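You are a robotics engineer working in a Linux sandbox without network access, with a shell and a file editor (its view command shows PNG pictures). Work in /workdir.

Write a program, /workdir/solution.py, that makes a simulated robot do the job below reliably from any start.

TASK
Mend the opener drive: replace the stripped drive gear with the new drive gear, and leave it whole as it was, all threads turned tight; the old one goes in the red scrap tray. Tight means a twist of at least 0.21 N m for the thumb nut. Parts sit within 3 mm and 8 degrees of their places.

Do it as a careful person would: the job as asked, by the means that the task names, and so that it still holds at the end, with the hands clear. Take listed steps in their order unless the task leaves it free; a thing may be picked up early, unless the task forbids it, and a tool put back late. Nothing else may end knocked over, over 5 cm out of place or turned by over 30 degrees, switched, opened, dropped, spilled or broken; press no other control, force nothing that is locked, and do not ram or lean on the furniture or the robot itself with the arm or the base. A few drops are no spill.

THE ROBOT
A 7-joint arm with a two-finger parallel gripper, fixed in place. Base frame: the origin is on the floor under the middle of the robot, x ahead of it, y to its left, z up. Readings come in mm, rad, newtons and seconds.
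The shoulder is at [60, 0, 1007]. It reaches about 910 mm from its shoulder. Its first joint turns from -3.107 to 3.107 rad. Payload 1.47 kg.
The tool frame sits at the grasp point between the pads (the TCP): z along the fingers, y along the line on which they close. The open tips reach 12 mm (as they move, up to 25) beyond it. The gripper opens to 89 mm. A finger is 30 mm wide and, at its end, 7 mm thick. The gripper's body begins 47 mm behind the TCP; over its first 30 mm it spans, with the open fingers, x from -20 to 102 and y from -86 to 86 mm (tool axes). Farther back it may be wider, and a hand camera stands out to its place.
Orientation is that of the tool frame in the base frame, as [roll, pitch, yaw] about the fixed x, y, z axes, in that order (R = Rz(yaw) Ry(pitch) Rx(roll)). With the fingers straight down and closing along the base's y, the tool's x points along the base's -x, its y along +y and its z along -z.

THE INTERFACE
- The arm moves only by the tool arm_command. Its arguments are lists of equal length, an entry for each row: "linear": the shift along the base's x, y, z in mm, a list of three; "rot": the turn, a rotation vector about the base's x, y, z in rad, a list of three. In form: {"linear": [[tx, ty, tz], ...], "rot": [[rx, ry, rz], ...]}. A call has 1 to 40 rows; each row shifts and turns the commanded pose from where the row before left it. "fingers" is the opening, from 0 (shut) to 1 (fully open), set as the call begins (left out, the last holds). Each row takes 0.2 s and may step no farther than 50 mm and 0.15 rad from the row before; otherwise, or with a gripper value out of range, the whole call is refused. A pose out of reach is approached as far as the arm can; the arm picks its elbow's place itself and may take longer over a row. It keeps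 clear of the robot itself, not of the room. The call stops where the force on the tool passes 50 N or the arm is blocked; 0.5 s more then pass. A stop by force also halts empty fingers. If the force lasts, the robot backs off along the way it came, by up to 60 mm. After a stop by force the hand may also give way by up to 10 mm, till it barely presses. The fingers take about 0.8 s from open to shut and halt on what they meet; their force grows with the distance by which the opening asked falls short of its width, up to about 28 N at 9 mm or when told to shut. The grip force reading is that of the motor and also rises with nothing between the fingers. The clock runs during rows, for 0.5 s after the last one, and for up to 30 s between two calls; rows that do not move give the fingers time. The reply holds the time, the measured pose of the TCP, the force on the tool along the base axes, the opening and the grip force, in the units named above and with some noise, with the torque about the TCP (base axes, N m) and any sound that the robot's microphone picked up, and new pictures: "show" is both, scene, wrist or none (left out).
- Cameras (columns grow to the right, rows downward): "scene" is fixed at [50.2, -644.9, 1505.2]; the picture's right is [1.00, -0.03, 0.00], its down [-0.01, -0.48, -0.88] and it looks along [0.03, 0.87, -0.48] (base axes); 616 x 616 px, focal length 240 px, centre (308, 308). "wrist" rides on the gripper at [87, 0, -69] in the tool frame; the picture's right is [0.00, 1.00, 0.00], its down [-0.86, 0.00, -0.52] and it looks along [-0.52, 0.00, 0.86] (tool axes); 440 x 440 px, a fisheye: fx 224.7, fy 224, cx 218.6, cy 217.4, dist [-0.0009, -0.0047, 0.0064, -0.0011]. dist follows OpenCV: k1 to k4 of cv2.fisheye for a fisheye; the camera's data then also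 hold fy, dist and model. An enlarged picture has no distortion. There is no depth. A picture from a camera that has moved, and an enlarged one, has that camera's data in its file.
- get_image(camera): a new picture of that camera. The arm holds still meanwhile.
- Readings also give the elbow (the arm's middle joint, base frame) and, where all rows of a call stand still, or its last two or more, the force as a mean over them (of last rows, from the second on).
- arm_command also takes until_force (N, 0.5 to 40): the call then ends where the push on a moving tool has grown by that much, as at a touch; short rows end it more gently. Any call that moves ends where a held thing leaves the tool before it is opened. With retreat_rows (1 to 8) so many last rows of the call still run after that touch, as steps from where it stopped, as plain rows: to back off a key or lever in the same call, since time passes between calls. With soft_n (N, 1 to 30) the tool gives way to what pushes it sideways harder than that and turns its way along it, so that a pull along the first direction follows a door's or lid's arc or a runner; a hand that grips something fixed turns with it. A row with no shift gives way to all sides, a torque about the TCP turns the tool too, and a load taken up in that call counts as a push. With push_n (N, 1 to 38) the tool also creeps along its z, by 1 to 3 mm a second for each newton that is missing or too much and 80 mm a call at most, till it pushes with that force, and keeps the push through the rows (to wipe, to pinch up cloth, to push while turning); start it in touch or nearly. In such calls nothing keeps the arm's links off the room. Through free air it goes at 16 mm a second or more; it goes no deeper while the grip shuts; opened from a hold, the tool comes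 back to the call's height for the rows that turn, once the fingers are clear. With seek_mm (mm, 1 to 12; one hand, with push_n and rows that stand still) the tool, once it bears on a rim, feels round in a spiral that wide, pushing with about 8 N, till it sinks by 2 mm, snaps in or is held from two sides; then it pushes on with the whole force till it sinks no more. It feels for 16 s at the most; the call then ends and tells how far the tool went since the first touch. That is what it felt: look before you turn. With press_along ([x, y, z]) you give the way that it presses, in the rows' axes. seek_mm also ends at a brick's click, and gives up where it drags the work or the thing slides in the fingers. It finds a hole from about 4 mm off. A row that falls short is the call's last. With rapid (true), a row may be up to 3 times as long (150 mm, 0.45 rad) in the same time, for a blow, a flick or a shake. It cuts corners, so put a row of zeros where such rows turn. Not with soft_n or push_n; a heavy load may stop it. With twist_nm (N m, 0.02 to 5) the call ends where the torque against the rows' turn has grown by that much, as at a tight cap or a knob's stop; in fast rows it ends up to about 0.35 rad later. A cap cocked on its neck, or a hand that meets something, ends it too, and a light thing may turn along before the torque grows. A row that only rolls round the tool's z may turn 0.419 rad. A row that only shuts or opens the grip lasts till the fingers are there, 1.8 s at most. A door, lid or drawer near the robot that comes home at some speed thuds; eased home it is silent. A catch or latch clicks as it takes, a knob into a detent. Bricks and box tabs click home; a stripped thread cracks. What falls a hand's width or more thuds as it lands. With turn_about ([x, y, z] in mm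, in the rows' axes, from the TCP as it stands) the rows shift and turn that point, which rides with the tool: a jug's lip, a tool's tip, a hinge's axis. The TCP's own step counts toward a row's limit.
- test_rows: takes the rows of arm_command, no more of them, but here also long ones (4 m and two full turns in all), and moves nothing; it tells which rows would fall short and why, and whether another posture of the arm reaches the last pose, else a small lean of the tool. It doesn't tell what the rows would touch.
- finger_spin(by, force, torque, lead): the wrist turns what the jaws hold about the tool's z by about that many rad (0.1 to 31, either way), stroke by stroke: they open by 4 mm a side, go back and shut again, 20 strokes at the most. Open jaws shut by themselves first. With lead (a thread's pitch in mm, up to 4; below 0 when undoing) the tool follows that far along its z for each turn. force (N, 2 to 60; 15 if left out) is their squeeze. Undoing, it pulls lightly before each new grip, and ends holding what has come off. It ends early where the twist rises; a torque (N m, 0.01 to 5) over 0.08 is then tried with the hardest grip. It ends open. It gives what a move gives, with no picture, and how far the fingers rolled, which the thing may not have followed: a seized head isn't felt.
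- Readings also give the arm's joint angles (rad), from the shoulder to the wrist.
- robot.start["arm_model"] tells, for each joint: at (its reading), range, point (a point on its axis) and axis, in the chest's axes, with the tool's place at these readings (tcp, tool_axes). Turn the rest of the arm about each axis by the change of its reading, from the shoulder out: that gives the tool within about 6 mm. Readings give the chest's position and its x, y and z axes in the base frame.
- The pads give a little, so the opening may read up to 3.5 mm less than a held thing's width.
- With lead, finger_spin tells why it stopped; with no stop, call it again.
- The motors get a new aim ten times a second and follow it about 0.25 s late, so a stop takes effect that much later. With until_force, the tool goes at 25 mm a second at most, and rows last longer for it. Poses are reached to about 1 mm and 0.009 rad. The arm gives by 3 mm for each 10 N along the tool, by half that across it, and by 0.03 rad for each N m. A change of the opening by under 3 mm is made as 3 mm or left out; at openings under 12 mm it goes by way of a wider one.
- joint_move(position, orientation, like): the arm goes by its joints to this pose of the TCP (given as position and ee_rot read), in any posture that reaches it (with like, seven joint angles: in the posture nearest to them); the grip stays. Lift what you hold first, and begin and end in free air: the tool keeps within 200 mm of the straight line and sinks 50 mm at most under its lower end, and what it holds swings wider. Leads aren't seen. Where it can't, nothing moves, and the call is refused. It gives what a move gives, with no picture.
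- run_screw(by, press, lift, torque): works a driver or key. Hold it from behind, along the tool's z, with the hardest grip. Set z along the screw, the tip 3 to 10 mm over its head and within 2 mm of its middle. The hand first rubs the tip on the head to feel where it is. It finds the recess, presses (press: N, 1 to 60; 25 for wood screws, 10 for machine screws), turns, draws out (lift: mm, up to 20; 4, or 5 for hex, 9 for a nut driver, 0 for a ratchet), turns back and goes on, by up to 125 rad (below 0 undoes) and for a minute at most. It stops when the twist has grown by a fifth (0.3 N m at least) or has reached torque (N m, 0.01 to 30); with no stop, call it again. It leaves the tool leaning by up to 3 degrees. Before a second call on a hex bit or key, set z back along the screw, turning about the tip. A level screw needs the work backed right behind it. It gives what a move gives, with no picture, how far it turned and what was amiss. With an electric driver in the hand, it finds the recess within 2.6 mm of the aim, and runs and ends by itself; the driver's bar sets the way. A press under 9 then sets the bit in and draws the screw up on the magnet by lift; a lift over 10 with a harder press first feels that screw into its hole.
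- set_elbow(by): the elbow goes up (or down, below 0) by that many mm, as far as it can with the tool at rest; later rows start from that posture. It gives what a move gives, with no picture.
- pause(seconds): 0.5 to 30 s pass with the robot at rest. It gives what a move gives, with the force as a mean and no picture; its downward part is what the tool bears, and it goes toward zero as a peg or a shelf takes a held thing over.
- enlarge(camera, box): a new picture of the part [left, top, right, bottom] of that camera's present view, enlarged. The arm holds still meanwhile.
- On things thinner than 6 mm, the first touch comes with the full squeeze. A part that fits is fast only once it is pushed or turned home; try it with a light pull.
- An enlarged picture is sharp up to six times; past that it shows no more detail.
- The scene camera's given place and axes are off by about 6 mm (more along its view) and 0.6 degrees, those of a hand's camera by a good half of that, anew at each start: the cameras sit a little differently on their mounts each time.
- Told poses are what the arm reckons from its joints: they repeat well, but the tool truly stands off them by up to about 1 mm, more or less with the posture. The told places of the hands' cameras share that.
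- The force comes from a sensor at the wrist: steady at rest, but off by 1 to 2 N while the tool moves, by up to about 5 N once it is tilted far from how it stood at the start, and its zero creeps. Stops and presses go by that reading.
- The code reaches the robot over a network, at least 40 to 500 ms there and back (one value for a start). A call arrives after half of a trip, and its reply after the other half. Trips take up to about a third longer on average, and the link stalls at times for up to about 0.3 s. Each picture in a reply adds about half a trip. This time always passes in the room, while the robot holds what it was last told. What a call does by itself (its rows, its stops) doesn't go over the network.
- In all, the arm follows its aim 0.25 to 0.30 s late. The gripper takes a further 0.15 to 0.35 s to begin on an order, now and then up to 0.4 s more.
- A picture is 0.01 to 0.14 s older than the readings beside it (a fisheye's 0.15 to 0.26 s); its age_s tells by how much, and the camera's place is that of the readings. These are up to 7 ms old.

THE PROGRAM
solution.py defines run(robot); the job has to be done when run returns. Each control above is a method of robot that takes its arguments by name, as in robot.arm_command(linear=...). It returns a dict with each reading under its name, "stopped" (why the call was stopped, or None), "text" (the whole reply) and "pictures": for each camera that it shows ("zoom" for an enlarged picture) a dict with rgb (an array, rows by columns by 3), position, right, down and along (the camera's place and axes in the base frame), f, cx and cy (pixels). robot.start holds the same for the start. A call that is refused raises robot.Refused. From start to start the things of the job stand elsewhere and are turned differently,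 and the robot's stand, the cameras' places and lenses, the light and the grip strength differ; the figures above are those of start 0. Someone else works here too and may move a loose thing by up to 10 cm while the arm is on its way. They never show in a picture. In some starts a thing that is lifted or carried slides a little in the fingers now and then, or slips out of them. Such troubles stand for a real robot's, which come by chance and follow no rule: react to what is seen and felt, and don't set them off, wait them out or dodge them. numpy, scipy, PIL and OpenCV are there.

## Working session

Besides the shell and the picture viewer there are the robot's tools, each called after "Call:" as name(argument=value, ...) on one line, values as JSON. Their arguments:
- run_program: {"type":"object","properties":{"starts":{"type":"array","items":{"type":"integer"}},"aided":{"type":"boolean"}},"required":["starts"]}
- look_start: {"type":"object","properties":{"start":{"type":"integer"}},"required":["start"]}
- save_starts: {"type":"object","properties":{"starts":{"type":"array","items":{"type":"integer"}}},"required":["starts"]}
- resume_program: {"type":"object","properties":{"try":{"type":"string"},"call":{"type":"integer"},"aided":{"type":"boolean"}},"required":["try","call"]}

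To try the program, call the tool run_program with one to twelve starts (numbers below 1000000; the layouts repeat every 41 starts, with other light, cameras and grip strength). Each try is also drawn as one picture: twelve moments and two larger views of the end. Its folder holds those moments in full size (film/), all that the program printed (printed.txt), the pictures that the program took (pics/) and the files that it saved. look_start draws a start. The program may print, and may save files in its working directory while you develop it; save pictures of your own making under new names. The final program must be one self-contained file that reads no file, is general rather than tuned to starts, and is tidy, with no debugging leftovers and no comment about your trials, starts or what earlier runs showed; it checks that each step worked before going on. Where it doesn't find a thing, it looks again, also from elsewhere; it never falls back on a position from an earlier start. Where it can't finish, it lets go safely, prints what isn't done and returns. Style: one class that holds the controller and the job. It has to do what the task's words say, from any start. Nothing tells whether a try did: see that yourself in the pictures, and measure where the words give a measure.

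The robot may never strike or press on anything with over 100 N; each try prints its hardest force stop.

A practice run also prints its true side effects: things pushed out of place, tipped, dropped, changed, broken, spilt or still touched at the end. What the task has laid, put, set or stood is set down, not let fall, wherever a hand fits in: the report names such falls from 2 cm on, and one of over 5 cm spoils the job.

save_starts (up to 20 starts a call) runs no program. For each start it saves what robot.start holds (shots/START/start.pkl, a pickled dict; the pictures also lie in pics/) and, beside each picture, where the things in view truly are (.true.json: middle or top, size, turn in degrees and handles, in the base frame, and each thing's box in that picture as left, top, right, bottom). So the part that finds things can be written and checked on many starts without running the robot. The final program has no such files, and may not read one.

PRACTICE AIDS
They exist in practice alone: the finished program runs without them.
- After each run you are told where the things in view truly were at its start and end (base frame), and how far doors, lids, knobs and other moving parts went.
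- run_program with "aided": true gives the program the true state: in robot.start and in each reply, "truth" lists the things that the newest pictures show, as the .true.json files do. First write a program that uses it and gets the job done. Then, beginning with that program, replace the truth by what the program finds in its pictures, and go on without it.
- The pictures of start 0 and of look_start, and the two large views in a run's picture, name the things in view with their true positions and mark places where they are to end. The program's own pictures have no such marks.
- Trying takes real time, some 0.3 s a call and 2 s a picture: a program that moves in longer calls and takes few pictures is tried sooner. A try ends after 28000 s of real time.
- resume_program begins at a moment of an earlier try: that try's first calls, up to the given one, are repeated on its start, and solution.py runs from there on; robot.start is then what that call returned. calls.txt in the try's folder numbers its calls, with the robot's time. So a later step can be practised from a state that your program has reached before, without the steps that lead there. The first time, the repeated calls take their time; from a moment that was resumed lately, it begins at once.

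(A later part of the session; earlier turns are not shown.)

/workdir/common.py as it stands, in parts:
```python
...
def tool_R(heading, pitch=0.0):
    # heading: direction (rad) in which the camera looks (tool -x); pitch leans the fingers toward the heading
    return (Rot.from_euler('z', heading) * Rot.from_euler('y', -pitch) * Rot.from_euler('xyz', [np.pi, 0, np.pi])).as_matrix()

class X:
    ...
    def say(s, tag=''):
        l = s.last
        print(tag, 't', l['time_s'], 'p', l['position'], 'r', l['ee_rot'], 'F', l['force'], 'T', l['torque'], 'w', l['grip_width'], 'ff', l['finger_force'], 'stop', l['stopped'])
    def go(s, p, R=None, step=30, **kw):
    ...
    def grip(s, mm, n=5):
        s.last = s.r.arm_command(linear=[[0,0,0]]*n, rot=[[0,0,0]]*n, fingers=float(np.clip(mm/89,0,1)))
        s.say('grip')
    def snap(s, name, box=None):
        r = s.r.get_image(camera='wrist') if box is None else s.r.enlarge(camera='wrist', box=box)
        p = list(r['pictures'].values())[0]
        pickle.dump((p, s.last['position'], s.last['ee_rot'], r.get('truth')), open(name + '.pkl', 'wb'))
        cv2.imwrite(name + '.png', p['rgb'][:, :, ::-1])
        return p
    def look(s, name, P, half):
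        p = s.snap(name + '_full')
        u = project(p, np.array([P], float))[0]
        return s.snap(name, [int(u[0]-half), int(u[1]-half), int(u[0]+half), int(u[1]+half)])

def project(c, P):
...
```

View /workdir/runs/004_start1/film.png

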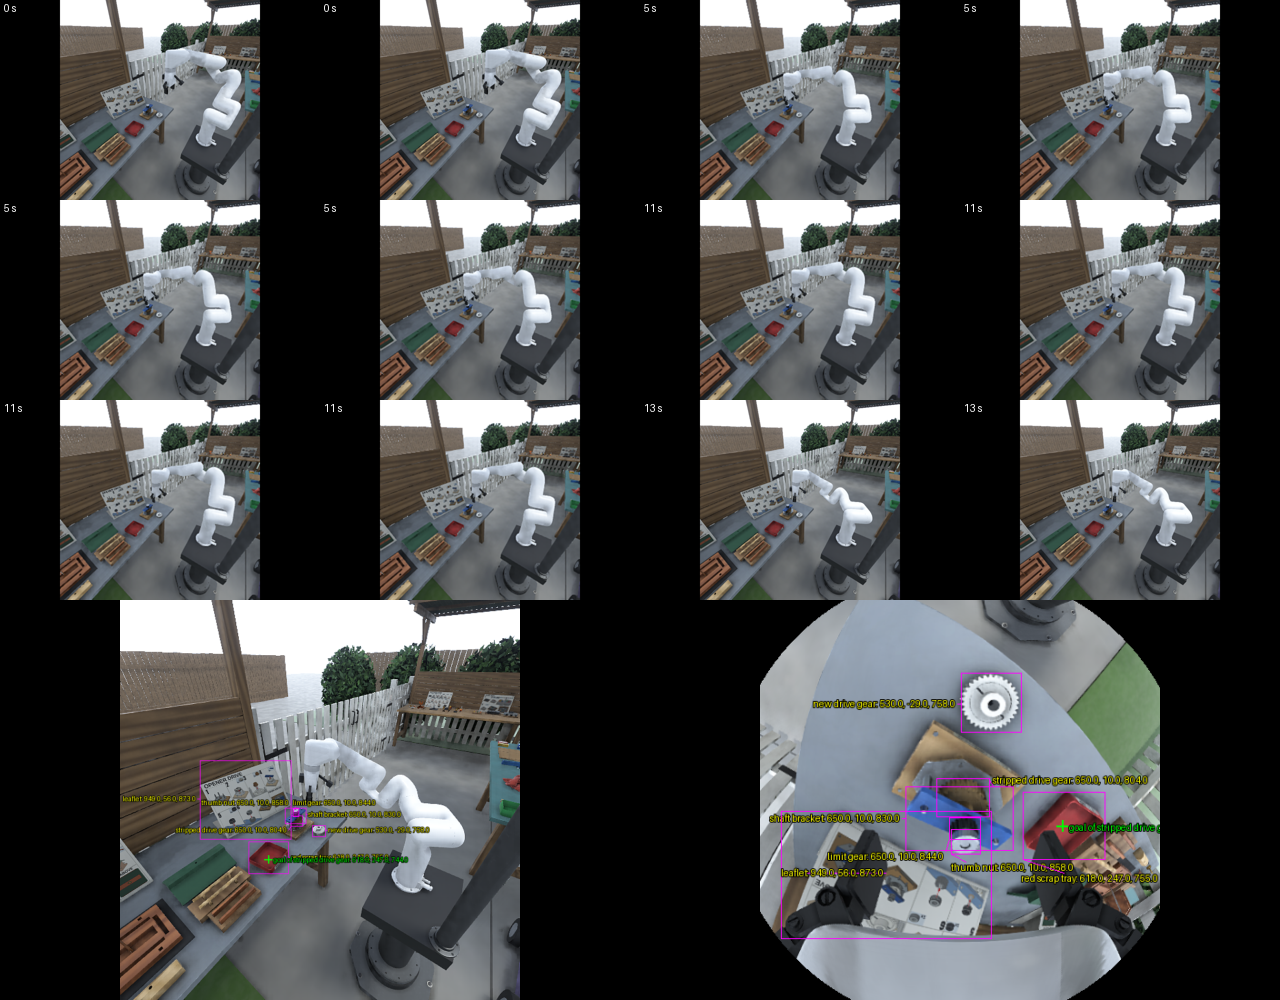

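View /workdir/runs/004_start1/board.png

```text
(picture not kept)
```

View /workdir/runs/004_start1/d1.png

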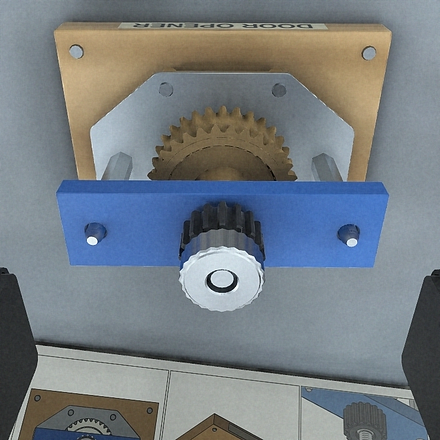

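View /workdir/runs/004_start1/d2.png

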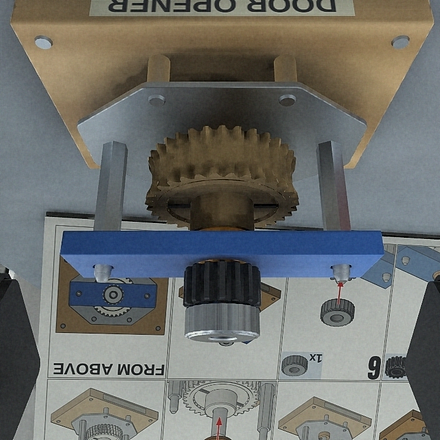

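View /workdir/runs/004_start1/g1.png

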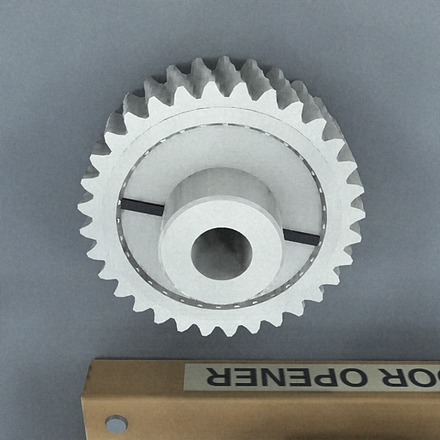

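```bash
cd /workdir; cat common.py > solution.py; cat >> solution.py <<'E'

def run(robot):
    x = X(robot)
    x.go([620, 10, 1080], tool_R(0, 0.5))
    x.go([800, 40, 960], tool_R(-0.17, 0.5))
    p = x.snap('board_full')
    c = np.array([949.,56,873]); a = np.radians(-10)
    side = np.array([-np.sin(a), np.cos(a), 0]); fw = np.array([np.cos(a), np.sin(a), 0])
    up = fw*0.53+np.array([0,0,0.85])
    c = c - fw*10
    for j,v in enumerate((50,-70)):
        for i,u in enumerate((153,51,-51,-153)):
            P = c+side*u+up*v
            q = project(p, np.array([P]))[0]
            h = 55
            x.snap(f'p{j}{i}', [int(q[0]-h), int(q[1]-h), int(q[0]+h), int(q[1]+h)])
E
```

```text
(no output)
```

Call:
run_program(starts=[1], aided=true)

```text
start 1: the program ran to its end; ended at 6 s after 11 calls; force stops 0; side effects: none; picture: runs/005_start1/film.png
truly, at the start (base frame, mm): new drive gear middle [530.0, -29.0, 758.0], turned 78.0 degrees; shaft bracket middle [650.0, 10.0, 830.0], turned -90.0 degrees; limit gear middle [650.0, 10.0, 844.0], turned -90.0 degrees; thumb nut middle [650.0, 10.0, 858.0], turned -90.0 degrees; stripped drive gear middle [650.0, 10.0, 804.0], turned -90.0 degrees; scrap top [618.0, 247.0, 744.0], turned -84.0 degrees
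truly, at the end (base frame, mm): new drive gear middle [530.0, -29.0, 758.0], turned 78.0 degrees; shaft bracket middle [650.0, 10.0, 830.0], turned -90.0 degrees; limit gear middle [650.0, 10.0, 844.0], turned -90.0 degrees; thumb nut middle [650.0, 10.0, 858.0], turned -90.0 degrees; stripped drive gear middle [650.0, 10.0, 804.0], turned -90.0 degrees; scrap top [618.0, 247.0, 744.0], turned -84.0 degrees; leaflet middle [949.0, 56.0, 873.0], turned -100.0 degrees; red scrap tray middle [618.0, 247.0, 755.0], turned -84.0 degrees
go t 2.4 p [620.9, 10.1, 1079.9] r [3.138, 0.501, 3.136] F [-0.1, 0.2, 0.0] T [-0.03, -0.01, -0.01] w 88.8 ff 0.1 stop None
go t 4.8 p [799.9, 40.0, 959.4] r [-3.138, 0.504, 2.977] F [-0.2, 0.1, -0.1] T [-0.03, -0.03, 0.0] w 88.8 ff 0.1 stop None
```

```bash
cd /workdir; python3 -c "
import cv2,numpy as np
R=[np.hstack([cv2.imread(f'runs/005_start1/p{j}{i}.png')[::-1,::-1] for i in range(4)]) for j in range(2)]
cv2.imwrite('pics/board.png',np.vstack(R))"
```

```text
(no output)
```

View /workdir/pics/board.png

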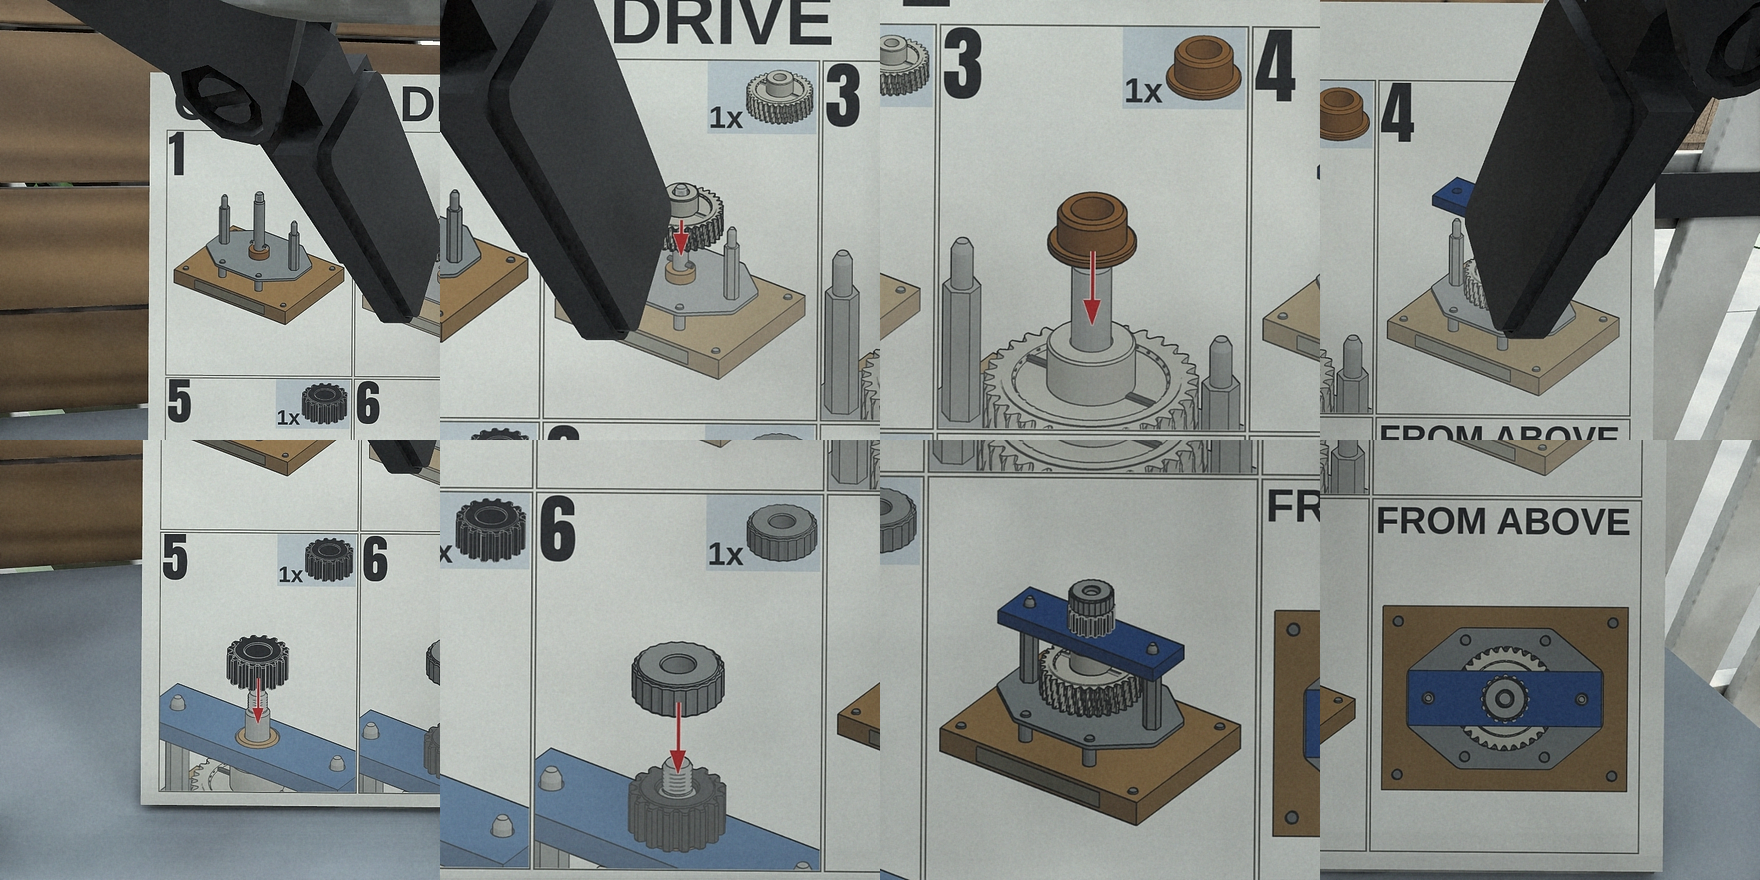

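```bash
cd /workdir; python3 - <<'E'
import pickle
for s in range(31):
    d=pickle.load(open(f'shots/{s}/start.pkl','rb'))
    print(s,d['position'],[l for l in d['text'].split('\n') if 'joint' in l or 'elbow' in l])
E
python3 - <<'E'
import cv2,numpy as np
ims=[cv2.imread(f'/workdir/shots/{s}/pics/000_wrist.png') for s in range(20)]
cv2.imwrite('/workdir/pics/w20.png',np.vstack([np.hstack([cv2.resize(i,(390,390))[:330] for i in ims[r*5:r*5+5]]) for r in range(4)]))
E
cat common.py > solution.py; cat >> solution.py <<'E'

def run(robot):
    x = X(robot)
    R = tool_R(-np.pi/2)
    x.go([520, 110, 950], R)
    print(x.last['text'])
    x.go([520, 110, 790], R)
    for w in (89, 76, 60, 50, 44, 36, 30, 24, 18, 0):
        x.grip(w)
        x.snap(f'f{w}')
        x.last = robot.arm_command(linear=[[0,0,-2]]*30, rot=[[0,0,0]]*30, until_force=3)
        x.say('touch')
        x.last = robot.pause(seconds=0.5)
        x.say('rest')
        x.go([520, 110, 772], R)
    print(x.last['text'])
    print(x.last.keys())
E
```

```text
0 [365.1, 322.3, 1099.8] ['joint angles: [0.803, -0.112, 0.01, 1.784, 0.002, 1.47, -2.33]', 'elbow: [72.9, 14.2, 1304.0]']
1 [398.0, 16.7, 1118.2] ['joint angles: [1.358, -0.82, -0.777, 1.997, -0.55, 1.766, -2.492]', 'elbow: [55.9, -191.9, 1233.9]']
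2 [103.8, 363.7, 1062.4] ['joint angles: [1.449, -0.384, 0.002, 2.147, 0.0, 1.377, -1.688]', 'elbow: [52.0, -61.0, 1298.1]']
3 [368.7, 101.9, 1150.6] ['joint angles: [1.215, -0.613, -0.569, 1.943, -0.318, 1.724, -2.459]', 'elbow: [40.1, -134.0, 1272.0]']
4 [302.1, 372.9, 1103.5] ['joint angles: [0.972, -0.108, 0.021, 1.77, 0.002, 1.48, -2.149]', 'elbow: [71.1, 18.0, 1303.8]']
5 [378.9, 99.3, 1064.6] ['joint angles: [1.201, -0.667, -0.644, 2.208, -0.38, 1.501, -2.445]', 'elbow: [36.0, -148.8, 1263.1]']
6 [385.2, 282.1, 1097.5] ['joint angles: [0.705, -0.159, 0.009, 1.838, 0.002, 1.463, -2.428]', 'elbow: [63.9, 4.1, 1305.1]']
7 [56.0, 499.3, 1085.3] ['joint angles: [1.573, 0.075, 0.007, 1.613, -0.002, 1.456, -1.56]', 'elbow: [59.0, 73.9, 1294.9]']
8 [-89.7, 418.5, 1051.0] ['joint angles: [1.899, -0.119, 0.014, 1.93, 0.002, 1.33, -1.229]', 'elbow: [54.1, 16.1, 1304.1]']
9 [218.3, 326.7, 1090.9] ['joint angles: [1.115, -0.386, 0.003, 2.066, 0.0, 1.461, -2.023]', 'elbow: [32.9, -55.1, 1297.9]']
10 [347.3, 143.8, 1042.9] ['joint angles: [1.159, -0.646, -0.518, 2.309, -0.307, 1.419, -2.361]', 'elbow: [27.9, -139.1, 1267.9]']
11 [246.3, 471.8, 1054.1] ['joint angles: [1.19, 0.096, 0.005, 1.677, 0.0, 1.368, -1.946]', 'elbow: [89.9, 74.9, 1293.9]']
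12 [408.2, 344.2, 1041.5] ['joint angles: [0.761, 0.035, 0.019, 1.785, 0.0, 1.321, -2.361]', 'elbow: [105.0, 44.0, 1297.9]']
13 [-2.5, 414.5, 1112.7] ['joint angles: [1.716, -0.19, 0.005, 1.827, 0.0, 1.504, -1.422]', 'elbow: [60.0, -3.9, 1305.0]']
14 [377.9, 103.0, 1142.2] ['joint angles: [1.091, -0.552, -0.522, 1.958, -0.265, 1.67, -2.532]', 'elbow: [30.1, -114.0, 1279.9]']
15 [457.3, -243.4, 1100.9] ['joint angles: [-0.576, -0.037, 0.024, 1.698, 0.002, 1.478, 2.59]', 'elbow: [96.1, -21.8, 1301.9]']
16 [377.9, 267.5, 1089.3] ['joint angles: [0.757, -0.213, -0.051, 1.916, -0.01, 1.436, -2.435]', 'elbow: [53.9, -9.1, 1304.0]']
17 [21.0, 492.0, 1131.9] ['joint angles: [1.616, 0.084, 0.035, 1.468, -0.002, 1.592, -1.491]', 'elbow: [55.1, 77.0, 1295.0]']
18 [460.3, -50.0, 1055.3] ['joint angles: [-1.644, -0.819, 1.047, 2.002, 0.688, 1.618, 2.405]', 'elbow: [119.9, 192.0, 1227.1]']
19 [228.9, 462.8, 1126.8] ['joint angles: [1.213, 0.075, 0.009, 1.494, -0.002, 1.574, -1.92]', 'elbow: [85.9, 69.7, 1295.1]']
20 [372.3, 176.4, 1103.9] ['joint angles: [1.183, -0.469, -0.504, 2.03, -0.218, 1.529, -2.405]', 'elbow: [48.9, -93.9, 1289.1]']
21 [403.1, 278.0, 1118.8] ['joint angles: [0.653, -0.11, 0.024, 1.728, 0.002, 1.524, -2.464]', 'elbow: [75.2, 13.0, 1303.9]']
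22 [379.4, 265.0, 1069.3] ['joint angles: [0.693, -0.218, 0.0, 1.977, 0.0, 1.381, -2.449]', 'elbow: [50.9, -7.8, 1304.0]']
23 [-83.7, 509.7, 1048.5] ['joint angles: [1.827, 0.175, 0.021, 1.592, -0.005, 1.374, -1.295]', 'elbow: [33.0, 99.1, 1286.1]']
24 [282.1, 341.7, 1092.8] ['joint angles: [0.986, -0.239, 0.007, 1.93, 0.0, 1.449, -2.149]', 'elbow: [49.9, -15.0, 1304.1]']
25 [262.6, 442.7, 1043.4] ['joint angles: [1.136, 0.024, 0.005, 1.792, 0.0, 1.325, -2.0]', 'elbow: [84.9, 54.1, 1299.0]']
26 [388.4, 35.6, 1061.5] ['joint angles: [1.382, -0.915, -0.806, 2.194, -0.611, 1.66, -2.388]', 'elbow: [58.2, -212.8, 1215.0]']
27 [208.6, 427.3, 1092.5] ['joint angles: [1.22, -0.086, 0.016, 1.777, 0.002, 1.45, -1.906]', 'elbow: [69.3, 26.0, 1303.3]']
28 [131.0, 417.9, 1064.6] ['joint angles: [1.4, -0.188, 0.003, 1.962, 0.0, 1.368, -1.738]', 'elbow: [59.0, -3.1, 1305.2]']
29 [401.5, 352.6, 1050.1] ['joint angles: [0.777, 0.037, 0.026, 1.759, -0.002, 1.346, -2.339]', 'elbow: [103.9, 45.1, 1298.1]']
30 [371.9, 356.0, 1093.1] ['joint angles: [0.819, -0.014, 0.031, 1.695, 0.0, 1.461, -2.292]', 'elbow: [92.1, 37.0, 1301.0]']
```

Call:
run_program(starts=[1], aided=true)

```text
start 1: the program ran to its end; ended at 69 s after 52 calls; force stops 0; side effects: none; picture: runs/006_start1/film.png
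truly, at the start (base frame, mm): new drive gear middle [530.0, -29.0, 758.0], turned 78.0 degrees; shaft bracket middle [650.0, 10.0, 830.0], turned -90.0 degrees; limit gear middle [650.0, 10.0, 844.0], turned -90.0 degrees; thumb nut middle [650.0, 10.0, 858.0], turned -90.0 degrees; stripped drive gear middle [650.0, 10.0, 804.0], turned -90.0 degrees; scrap top [618.0, 247.0, 744.0], turned -84.0 degrees
truly, at the end (base frame, mm): new drive gear middle [530.0, -29.0, 758.0], turned 78.0 degrees; shaft bracket middle [650.0, 10.0, 830.0], turned -90.0 degrees; stripped drive gear middle [650.0, 10.0, 804.0], turned -90.0 degrees; scrap top [618.0, 247.0, 744.0], turned -84.0 degrees; red scrap tray middle [618.0, 247.0, 755.0], turned -84.0 degrees; seed fence middle [534.0, 475.0, 763.0], turned -90.0 degrees; seed fence middle [576.0, 475.0, 763.0], turned -90.0 degrees; feeder perch middle [623.0, 475.0, 771.0], turned -90.0 degrees; feeder perch middle [665.0, 475.0, 771.0], turned -90.0 degrees; leaflet middle [949.0, 56.0, 873.0], turned -100.0 degrees
] T [0.01, -0.03, 0.0] w 23.9 ff 0.0 stop None
touch t 55.3 p [520.2, 109.7, 765.1] r [-3.14, -0.005, 1.578] F [-0.5, 0.0, 0.7] T [0.01, -0.03, -0.01] w 23.9 ff 0.1 stop stopped in row 6: the force on the tool changed by as much as was asked; the commanded pose now lies on the row's line, as far along as the tool got
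rest t 56.4 p [520.1, 109.7, 765.1] r [-3.14, -0.005, 1.578] F [-0.2, -0.2, 0.4] T [0.02, 0.0, 0.0] w 23.9 ff 0.0 stop None
go t 57.4 p [519.8, 110.1, 772.2] r [-3.138, 0.007, 1.569] F [-0.2, -0.2, 0.2] T [0.03, -0.02, 0.01] w 23.9 ff 0.0 stop None
grip t 59.2 p [519.9, 110.1, 772.2] r [-3.138, 0.007, 1.569] F [-0.3, -0.4, 0.1] T [0.07, -0.04, 0.0] w 18.1 ff 0.1 stop None
touch t 61.0 p [520.0, 110.2, 765.2] r [-3.138, 0.007, 1.569] F [0.1, -0.1, 0.3] T [0.01, 0.01, 0.0] w 18.1 ff 0.0 stop stopped in row 5: the force on the tool changed by as much as was asked; the commanded pose now lies on the row's line, as far along as the tool got
rest t 62.0 p [520.1, 110.3, 765.3] r [-3.136, 0.007, 1.569] F [0.0, 0.0, 0.4] T [0.0, 0.01, 0.0] w 18.1 ff 0.0 stop None
go t 63.0 p [520.2, 110.4, 772.0] r [3.138, 0.002, 1.569] F [-0.2, 0.2, 0.1] T [-0.03, -0.02, -0.01] w 18.1 ff 0.0 stop None
grip t 65.5 p [520.3, 110.3, 772.0] r [-3.14, -0.005, 1.569] F [0.0, -0.3, 0.0] T [0.04, 0.01, 0.0] w 0.0 ff 22.5 stop None
touch t 67.3 p [519.7, 110.4, 764.1] r [-3.14, -0.005, 1.569] F [-0.3, -0.1, 0.4] T [0.02, 0.0, 0.0] w 0.0 ff 22.9 stop stopped in row 6: the force on the tool changed by as much as was asked; the commanded pose now lies on the row's line, as far along as the tool got
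rest t 68.4 p [519.7, 110.4, 764.1] r [-3.14, -0.005, 1.569] F [-0.2, -0.1, 0.1] T [0.01, -0.02, 0.0] w 0.0 ff 23.0 stop None
go t 69.4 p [519.5, 108.8, 772.5] r [3.138, 0.001, 1.569] F [0.1, -0.1, 0.0] T [0.01, 0.02, 0.0] w 0.0 ff 22.8 stop None
time_s: 69.4
position: [519.5, 108.8, 772.5]
ee_rot: [3.138, 0.001, 1.569]
force: [0.1, -0.1, 0.0]
torque: [0.01, 0.02, 0.0]
grip_width: 0.0
finger_force: 22.8
joint angles: [1.004, 0.471, -0.766, 2.211, 0.543, 0.649, -1.721]
elbow: [180.0, 121.2, 1251.2]
joints allow a turn about the tool's z of: [5.236, -2.443]
chest position: [0.2, -0.2, 1007.1]
chest axes: [[1.0, 0.0, 0.0], [0.0, 1.0, 0.0], [0.0, 0.0, 1.0]]
dict_keys(['stopped', 'text', 'time_s', 'position', 'ee_rot', 'force', 'torque', 'grip_width', 'finger_force', 'joint angles', 'elbow', "joints allow a turn about the tool's z of", 'chest position', 'chest axes', 'truth', 'pictures'])
```

View /workdir/pics/w20.png

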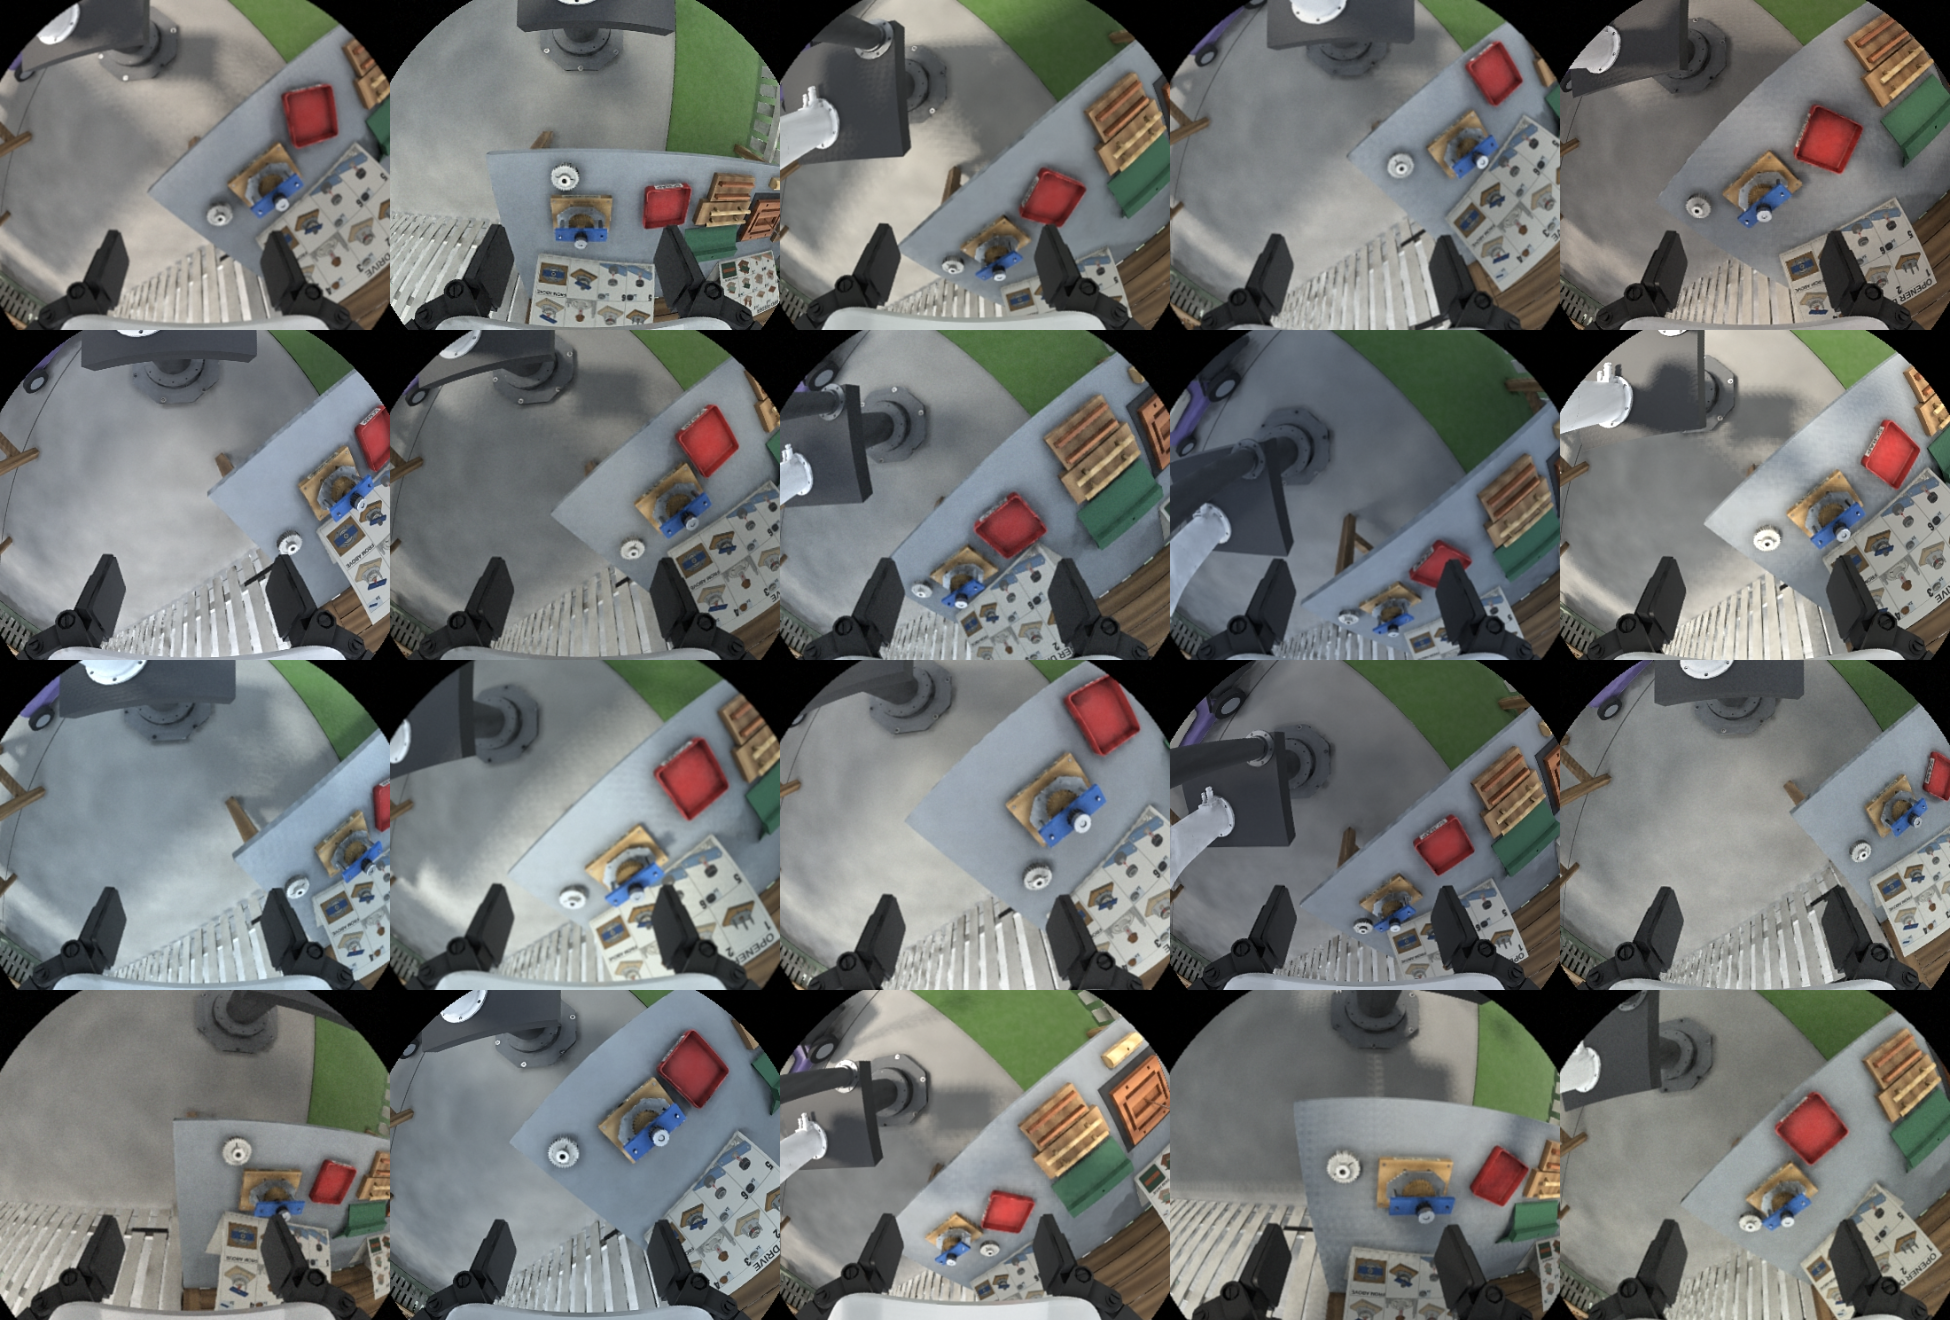

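```bash
cd /workdir; grep -E "^(rest|joint|go)" runs/006_start1/printed.txt | cut -c1-150; cat common.py > solution.py; cat >> solution.py <<'E'

def run(robot):
    x = X(robot)
    R = tool_R(-np.pi/2)
    x.go([650, 10, 950], R)
    x.grip(50)
    x.go([650, 10, 905], R)
    x.look('n0', [650,10,850], 50)
    x.go([650, 10, 878], R)
    x.look('n1', [650,10,850], 60)
    x.last = robot.finger_spin(by=-31, force=20, lead=-1.25)
    print(x.last['text'])
    x.look('n2', [650,10,850], 60)
E
```

```text
go t 3.4 p [521.0, 109.7, 950.7] r [-3.136, 0.002, 1.567] F [-0.3, 0.0, 0.0] T [0.0, -0.05, 0.0] w 88.8 ff 0.1 stop None
joint angles: [1.372, 0.084, -1.164, 2.047, 0.087, 1.068, -1.4]
joints allow a turn about the tool's z of: [5.061, -1.571]
go t 5.4 p [519.0, 110.5, 789.5] r [3.138, 0.002, 1.576] F [-0.1, 0.0, 0.1] T [0.0, -0.01, -0.01] w 88.8 ff 0.1 stop None
rest t 12.9 p [519.4, 110.5, 752.4] r [3.136, 0.002, 1.576] F [0.0, -0.3, 0.2] T [0.05, 0.0, -0.01] w 88.8 ff 0.0 stop None
go t 14.0 p [519.5, 109.3, 771.6] r [-3.141, -0.005, 1.567] F [-0.1, 0.0, 0.0] T [0.0, 0.0, 0.0] w 88.8 ff 0.1 stop None
rest t 20.0 p [520.0, 109.1, 756.9] r [-3.141, -0.005, 1.567] F [-0.3, 0.0, 0.4] T [-0.05, -0.03, 0.0] w 76.0 ff 0.2 stop None
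go t 21.0 p [519.2, 110.8, 772.0] r [3.138, 0.002, 1.567] F [-0.1, -0.1, 0.1] T [0.03, -0.01, -0.01] w 76.0 ff 0.1 stop None
rest t 26.3 p [520.0, 110.3, 761.1] r [3.138, 0.002, 1.567] F [0.1, -0.3, 0.7] T [0.02, 0.02, 0.0] w 60.1 ff 0.1 stop None
go t 27.3 p [519.7, 110.0, 771.6] r [-3.138, 0.002, 1.578] F [-0.2, 0.0, -0.2] T [0.0, -0.02, -0.01] w 60.1 ff 0.0 stop None
rest t 32.5 p [520.6, 110.1, 762.8] r [-3.138, 0.0, 1.578] F [-0.2, 0.0, 0.5] T [0.02, -0.01, 0.0] w 50.0 ff 0.0 stop None
go t 33.5 p [518.9, 110.6, 771.7] r [-3.138, 0.0, 1.569] F [-0.2, -0.1, 0.0] T [0.02, -0.03, -0.01] w 50.0 ff 0.1 stop None
rest t 38.6 p [519.5, 109.9, 763.4] r [-3.138, 0.0, 1.569] F [-0.4, 0.0, 0.8] T [0.05, -0.05, 0.01] w 44.0 ff 0.1 stop None
go t 39.6 p [519.4, 109.9, 772.0] r [-3.138, 0.0, 1.569] F [0.0, -0.3, 0.0] T [0.04, 0.01, 0.0] w 44.0 ff 0.1 stop None
rest t 44.6 p [519.6, 110.1, 764.2] r [3.138, 0.002, 1.569] F [-0.3, 0.0, 0.2] T [0.01, -0.03, 0.0] w 36.0 ff 0.1 stop None
go t 45.7 p [519.6, 110.1, 772.1] r [3.138, 0.002, 1.569] F [-0.1, -0.2, 0.1] T [0.03, -0.02, 0.0] w 36.0 ff 0.0 stop None
rest t 50.6 p [520.2, 110.3, 764.7] r [3.138, 0.002, 1.569] F [-0.1, -0.3, 0.5] T [0.07, -0.01, 0.0] w 30.0 ff 0.0 stop None
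go t 51.7 p [519.9, 109.5, 771.9] r [-3.14, -0.005, 1.578] F [-0.2, -0.4, 0.0] T [0.07, -0.03, 0.0] w 30.0 ff 0.1 stop None
rest t 56.4 p [520.1, 109.7, 765.1] r [-3.14, -0.005, 1.578] F [-0.2, -0.2, 0.4] T [0.02, 0.0, 0.0] w 23.9 ff 0.0 stop None
go t 57.4 p [519.8, 110.1, 772.2] r [-3.138, 0.007, 1.569] F [-0.2, -0.2, 0.2] T [0.03, -0.02, 0.01] w 23.9 ff 0.0 stop None
rest t 62.0 p [520.1, 110.3, 765.3] r [-3.136, 0.007, 1.569] F [0.0, 0.0, 0.4] T [0.0, 0.01, 0.0] w 18.1 ff 0.0 stop None
go t 63.0 p [520.2, 110.4, 772.0] r [3.138, 0.002, 1.569] F [-0.2, 0.2, 0.1] T [-0.03, -0.02, -0.01] w 18.1 ff 0.0 stop None
rest t 68.4 p [519.7, 110.4, 764.1] r [-3.14, -0.005, 1.569] F [-0.2, -0.1, 0.1] T [0.01, -0.02, 0.0] w 0.0 ff 23.0 stop None
go t 69.4 p [519.5, 108.8, 772.5] r [3.138, 0.001, 1.569] F [0.1, -0.1, 0.0] T [0.01, 0.02, 0.0] w 0.0 ff 22.8 stop None
joint angles: [1.004, 0.471, -0.766, 2.211, 0.543, 0.649, -1.721]
joints allow a turn about the tool's z of: [5.236, -2.443]
```

Call:
run_program(starts=[1], aided=true)

```text
start 1: the program ran to its end; ended at 82 s after 11 calls; force stops 0; side effects: none; picture: runs/007_start1/film.png
truly, at the start (base frame, mm): new drive gear middle [530.0, -29.0, 758.0], turned 78.0 degrees; shaft bracket middle [650.0, 10.0, 830.0], turned -90.0 degrees; limit gear middle [650.0, 10.0, 844.0], turned -90.0 degrees; thumb nut middle [650.0, 10.0, 858.0], turned -90.0 degrees; stripped drive gear middle [650.0, 10.0, 804.0], turned -90.0 degrees; scrap top [618.0, 247.0, 744.0], turned -84.0 degrees
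truly, at the end (base frame, mm): new drive gear middle [530.0, -29.0, 758.0], turned 78.0 degrees; shaft bracket middle [650.0, 10.0, 830.0], turned -90.0 degrees; limit gear middle [650.0, 10.0, 844.0], turned -90.0 degrees; thumb nut middle [650.0, 10.0, 861.0], turned -5.0 degrees; stripped drive gear middle [650.0, 10.0, 804.0], turned -90.0 degrees; scrap top [618.0, 247.0, 744.0], turned -84.0 degrees; red scrap tray middle [618.0, 247.0, 755.0], turned -84.0 degrees; leaflet middle [949.0, 56.0, 873.0], turned -100.0 degrees
go t 3.4 p [650.7, 10.2, 949.7] r [-3.136, 0.002, 1.571] F [0.1, 0.0, -0.3] T [-0.01, 0.02, 0.0] w 88.8 ff 0.1 stop None
grip t 5.6 p [650.6, 10.4, 950.3] r [-3.138, 0.002, 1.572] F [-0.3, 0.2, 0.0] T [-0.03, -0.04, 0.0] w 50.0 ff 0.1 stop None
go t 6.8 p [649.8, 10.0, 905.6] r [-3.14, 0.0, 1.571] F [-0.1, -0.1, 0.3] T [0.01, -0.01, -0.01] w 50.0 ff 0.0 stop None
go t 8.1 p [649.9, 9.5, 877.6] r [3.14, 0.002, 1.571] F [-0.1, -0.2, -0.1] T [0.03, 0.0, 0.0] w 50.0 ff 0.1 stop None
time_s: 81.8
position: [649.7, 10.0, 880.9]
ee_rot: [3.129, 0.005, -2.953]
force: [-0.1, 0.2, 0.0]
mean force: [-0.11, 0.05, 0.12]
torque: [-0.02, -0.01, -0.01]
grip_width: 45.2
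finger_force: 0.0
joint angles: [2.231, -1.161, -1.649, 1.569, -1.15, 1.491, -2.705]
elbow: [266.9, -182.2, 1120.0]
chest position: [0.2, -0.2, 1007.1]
chest axes: [[1.0, 0.0, 0.0], [0.0, 1.0, 0.0], [0.0, 0.0, 1.0]]
fingers rolled: -14.312
strokes: 6
```

```bash
cd /workdir; cat > m.py <<'E'
import sys,cv2,numpy as np
out=sys.argv[1]; n=int(sys.argv[2]); fs=sys.argv[3:]
ims=[cv2.resize(cv2.imread(f),(440,440)) for f in fs]
for im,f in zip(ims,fs): cv2.putText(im,f.split('/')[-1][:-4],(4,14),0,0.45,(0,255,255),1)
while len(ims)%n: ims.append(np.zeros_like(ims[0]))
cv2.imwrite(out,np.vstack([np.hstack(ims[i:i+n]) for i in range(0,len(ims),n)]))
E
python3 m.py pics/m.png 3 runs/007_start1/n{0,1,2}.png; cat runs/007_start1/calls.txt
cat common.py > solution.py; cat >> solution.py <<'E'

def run(robot):
    x = X(robot)
    R = tool_R(-np.pi/2)
    for i in range(4):
        x.last = robot.finger_spin(by=-31, force=20, lead=-1.25)
        print(x.last['text'])
        x.look(f'n{i}', [650,10,850], 60)
        if x.last['finger_force']>5: break
E
```

```text
1 3.4 s arm_command
2 5.6 s arm_command
3 6.8 s arm_command
4 6.9 s get_image
5 7.0 s enlarge
6 8.1 s arm_command
7 8.2 s get_image
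8 8.3 s enlarge
9 81.8 s finger_spin
10 81.9 s get_image
11 82.0 s enlarge
```

View /workdir/pics/m.png

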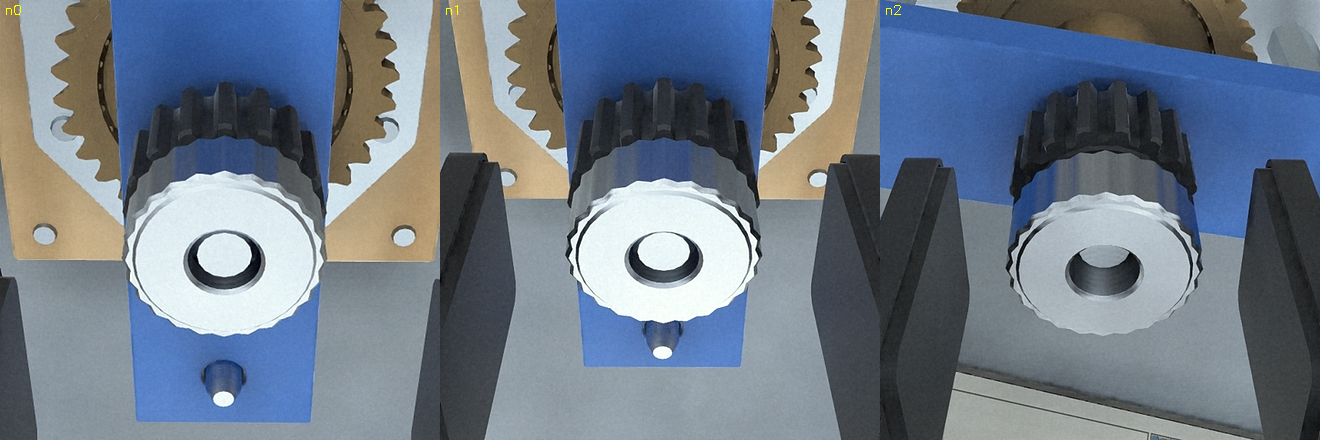

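Call:
resume_program(try="runs/007_start1", call=11, aided=true)

```text
start 1: the program ran to its end; ended at 364 s after 12 calls; force stops 0; side effects: none; picture: runs/008_start1/film.png
truly, at the start (base frame, mm): new drive gear middle [530.0, -29.0, 758.0], turned 78.0 degrees; shaft bracket middle [650.0, 10.0, 830.0], turned -90.0 degrees; limit gear middle [650.0, 10.0, 844.0], turned -90.0 degrees; thumb nut middle [650.0, 10.0, 858.0], turned -90.0 degrees; stripped drive gear middle [650.0, 10.0, 804.0], turned -90.0 degrees; scrap top [618.0, 247.0, 744.0], turned -84.0 degrees
truly, at the end (base frame, mm): new drive gear middle [530.0, -29.0, 758.0], turned 78.0 degrees; shaft bracket middle [650.0, 10.0, 830.0], turned -90.0 degrees; limit gear middle [650.0, 10.0, 844.0], turned -90.0 degrees; thumb nut middle [650.0, 10.0, 867.0], turned -83.0 degrees; stripped drive gear middle [650.0, 10.0, 804.0], turned -90.0 degrees; scrap top [618.0, 247.0, 744.0], turned -84.0 degrees; red scrap tray middle [618.0, 247.0, 755.0], turned -84.0 degrees; leaflet middle [949.0, 56.0, 873.0], turned -100.0 degrees
time_s: 144.9
position: [650.1, 10.2, 884.1]
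ee_rot: [3.141, -0.004, -2.949]
force: [-0.1, 0.0, 0.0]
mean force: [-0.2, 0.03, -0.02]
torque: [0.01, -0.01, 0.0]
grip_width: 44.4
finger_force: 0.1
joint angles: [2.243, -1.168, -1.635, 1.553, -1.166, 1.52, -2.704]
elbow: [270.1, -179.1, 1119.0]
chest position: [0.2, -0.2, 1007.1]
chest axes: [[1.0, 0.0, 0.0], [0.0, 1.0, 0.0], [0.0, 0.0, 1.0]]
fingers rolled: -12.566
strokes: 5
time_s: 230.9
position: [649.8, 10.4, 887.5]
ee_rot: [3.14, 0.01, 0.569]
force: [-0.1, 0.2, -0.2]
mean force: [-0.34, 0.06, -0.21]
torque: [-0.02, -0.01, 0.01]
grip_width: 44.0
finger_force: 0.1
joint angles: [2.299, -0.92, -1.885, 1.567, -0.897, 1.335, -0.038]
elbow: [259.0, -148.0, 1171.0]
chest position: [0.2, -0.2, 1007.1]
chest axes: [[1.0, 0.0, 0.0], [0.0, 1.0, 0.0], [0.0, 0.0, 1.0]]
fingers rolled: -13.998
strokes: 7
time_s: 293.1
position: [649.3, 10.4, 888.9]
ee_rot: [3.135, 0.003, -0.101]
force: [-0.5, 0.2, -0.3]
mean force: [-0.41, 0.16, -0.22]
torque: [-0.02, -0.06, 0.01]
grip_width: 45.2
finger_force: 0.0
joint angles: [2.297, -0.906, -1.894, 1.574, -0.883, 1.323, 0.628]
elbow: [257.3, -147.0, 1175.1]
chest position: [0.2, -0.2, 1007.1]
chest axes: [[1.0, 0.0, 0.0], [0.0, 1.0, 0.0], [0.0, 0.0, 1.0]]
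fingers rolled: -5.009
strokes: 8
stopped: it turns too hard, or the strokes slip, at about 0.48 N m
time_s: 363.6
position: [648.9, 10.4, 890.6]
ee_rot: [3.128, 0.009, 0.171]
force: [-0.4, -0.3, -0.4]
mean force: [-0.46, -0.51, -0.43]
torque: [0.05, -0.04, 0.01]
grip_width: 45.2
finger_force: 0.1
joint angles: [2.285, -0.953, -1.836, 1.564, -0.944, 1.374, 0.382]
elbow: [259.9, -153.2, 1165.1]
chest position: [0.2, -0.2, 1007.1]
chest axes: [[1.0, 0.0, 0.0], [0.0, 1.0, 0.0], [0.0, 0.0, 1.0]]
fingers rolled: -8.657
strokes: 7
```

```bash
cd /workdir; python3 m.py pics/m.png 4 runs/008_start1/n{0,1,2,3}.png; cat runs/008_start1/calls.txt; python3 - <<'E'
import pickle
for i in range(4):
    p,a,b,t=pickle.load(open(f'/workdir/runs/008_start1/n{i}_full.pkl','rb'))
    print(a,b,[(q['name'],q.get('centre'),q['yaw'],q.get('tilt')) for q in t if q['name'] in('thumb nut','limit gear')])
E
```

```text
1 3.4 s arm_command
2 5.6 s arm_command
3 6.8 s arm_command
4 6.9 s get_image
5 7.0 s enlarge
6 8.1 s arm_command
7 8.2 s get_image
8 8.3 s enlarge
9 81.8 s finger_spin
10 81.9 s get_image
11 82.0 s enlarge
12 144.9 s finger_spin
13 145.0 s get_image
14 145.2 s enlarge
15 230.9 s finger_spin
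16 231.0 s get_image
17 231.2 s enlarge
18 293.1 s finger_spin
19 293.2 s get_image
20 293.3 s enlarge
21 363.6 s finger_spin
22 363.6 s get_image
23 363.8 s enlarge
[650.1, 10.2, 884.1] [3.141, -0.004, -2.949] [('limit gear', [650.0, 10.0, 844.0], -90.0, 0), ('thumb nut', [650.0, 10.0, 864.0], -4.0, 0)]
[649.8, 10.4, 887.5] [3.14, 0.01, 0.569] [('limit gear', [650.0, 10.0, 844.0], -90.0, 0), ('thumb nut', [650.0, 10.0, 867.0], -2.0, 0)]
[649.3, 10.4, 888.9] [3.135, 0.003, -0.101] [('limit gear', [650.0, 10.0, 844.0], -90.0, 0), ('thumb nut', [650.0, 10.0, 867.0], -5.0, 0)]
[648.9, 10.4, 890.6] [3.128, 0.009, 0.171] [('limit gear', [650.0, 10.0, 844.0], -90.0, 0), ('thumb nut', [650.0, 10.0, 867.0], -83.0, 0)]
```

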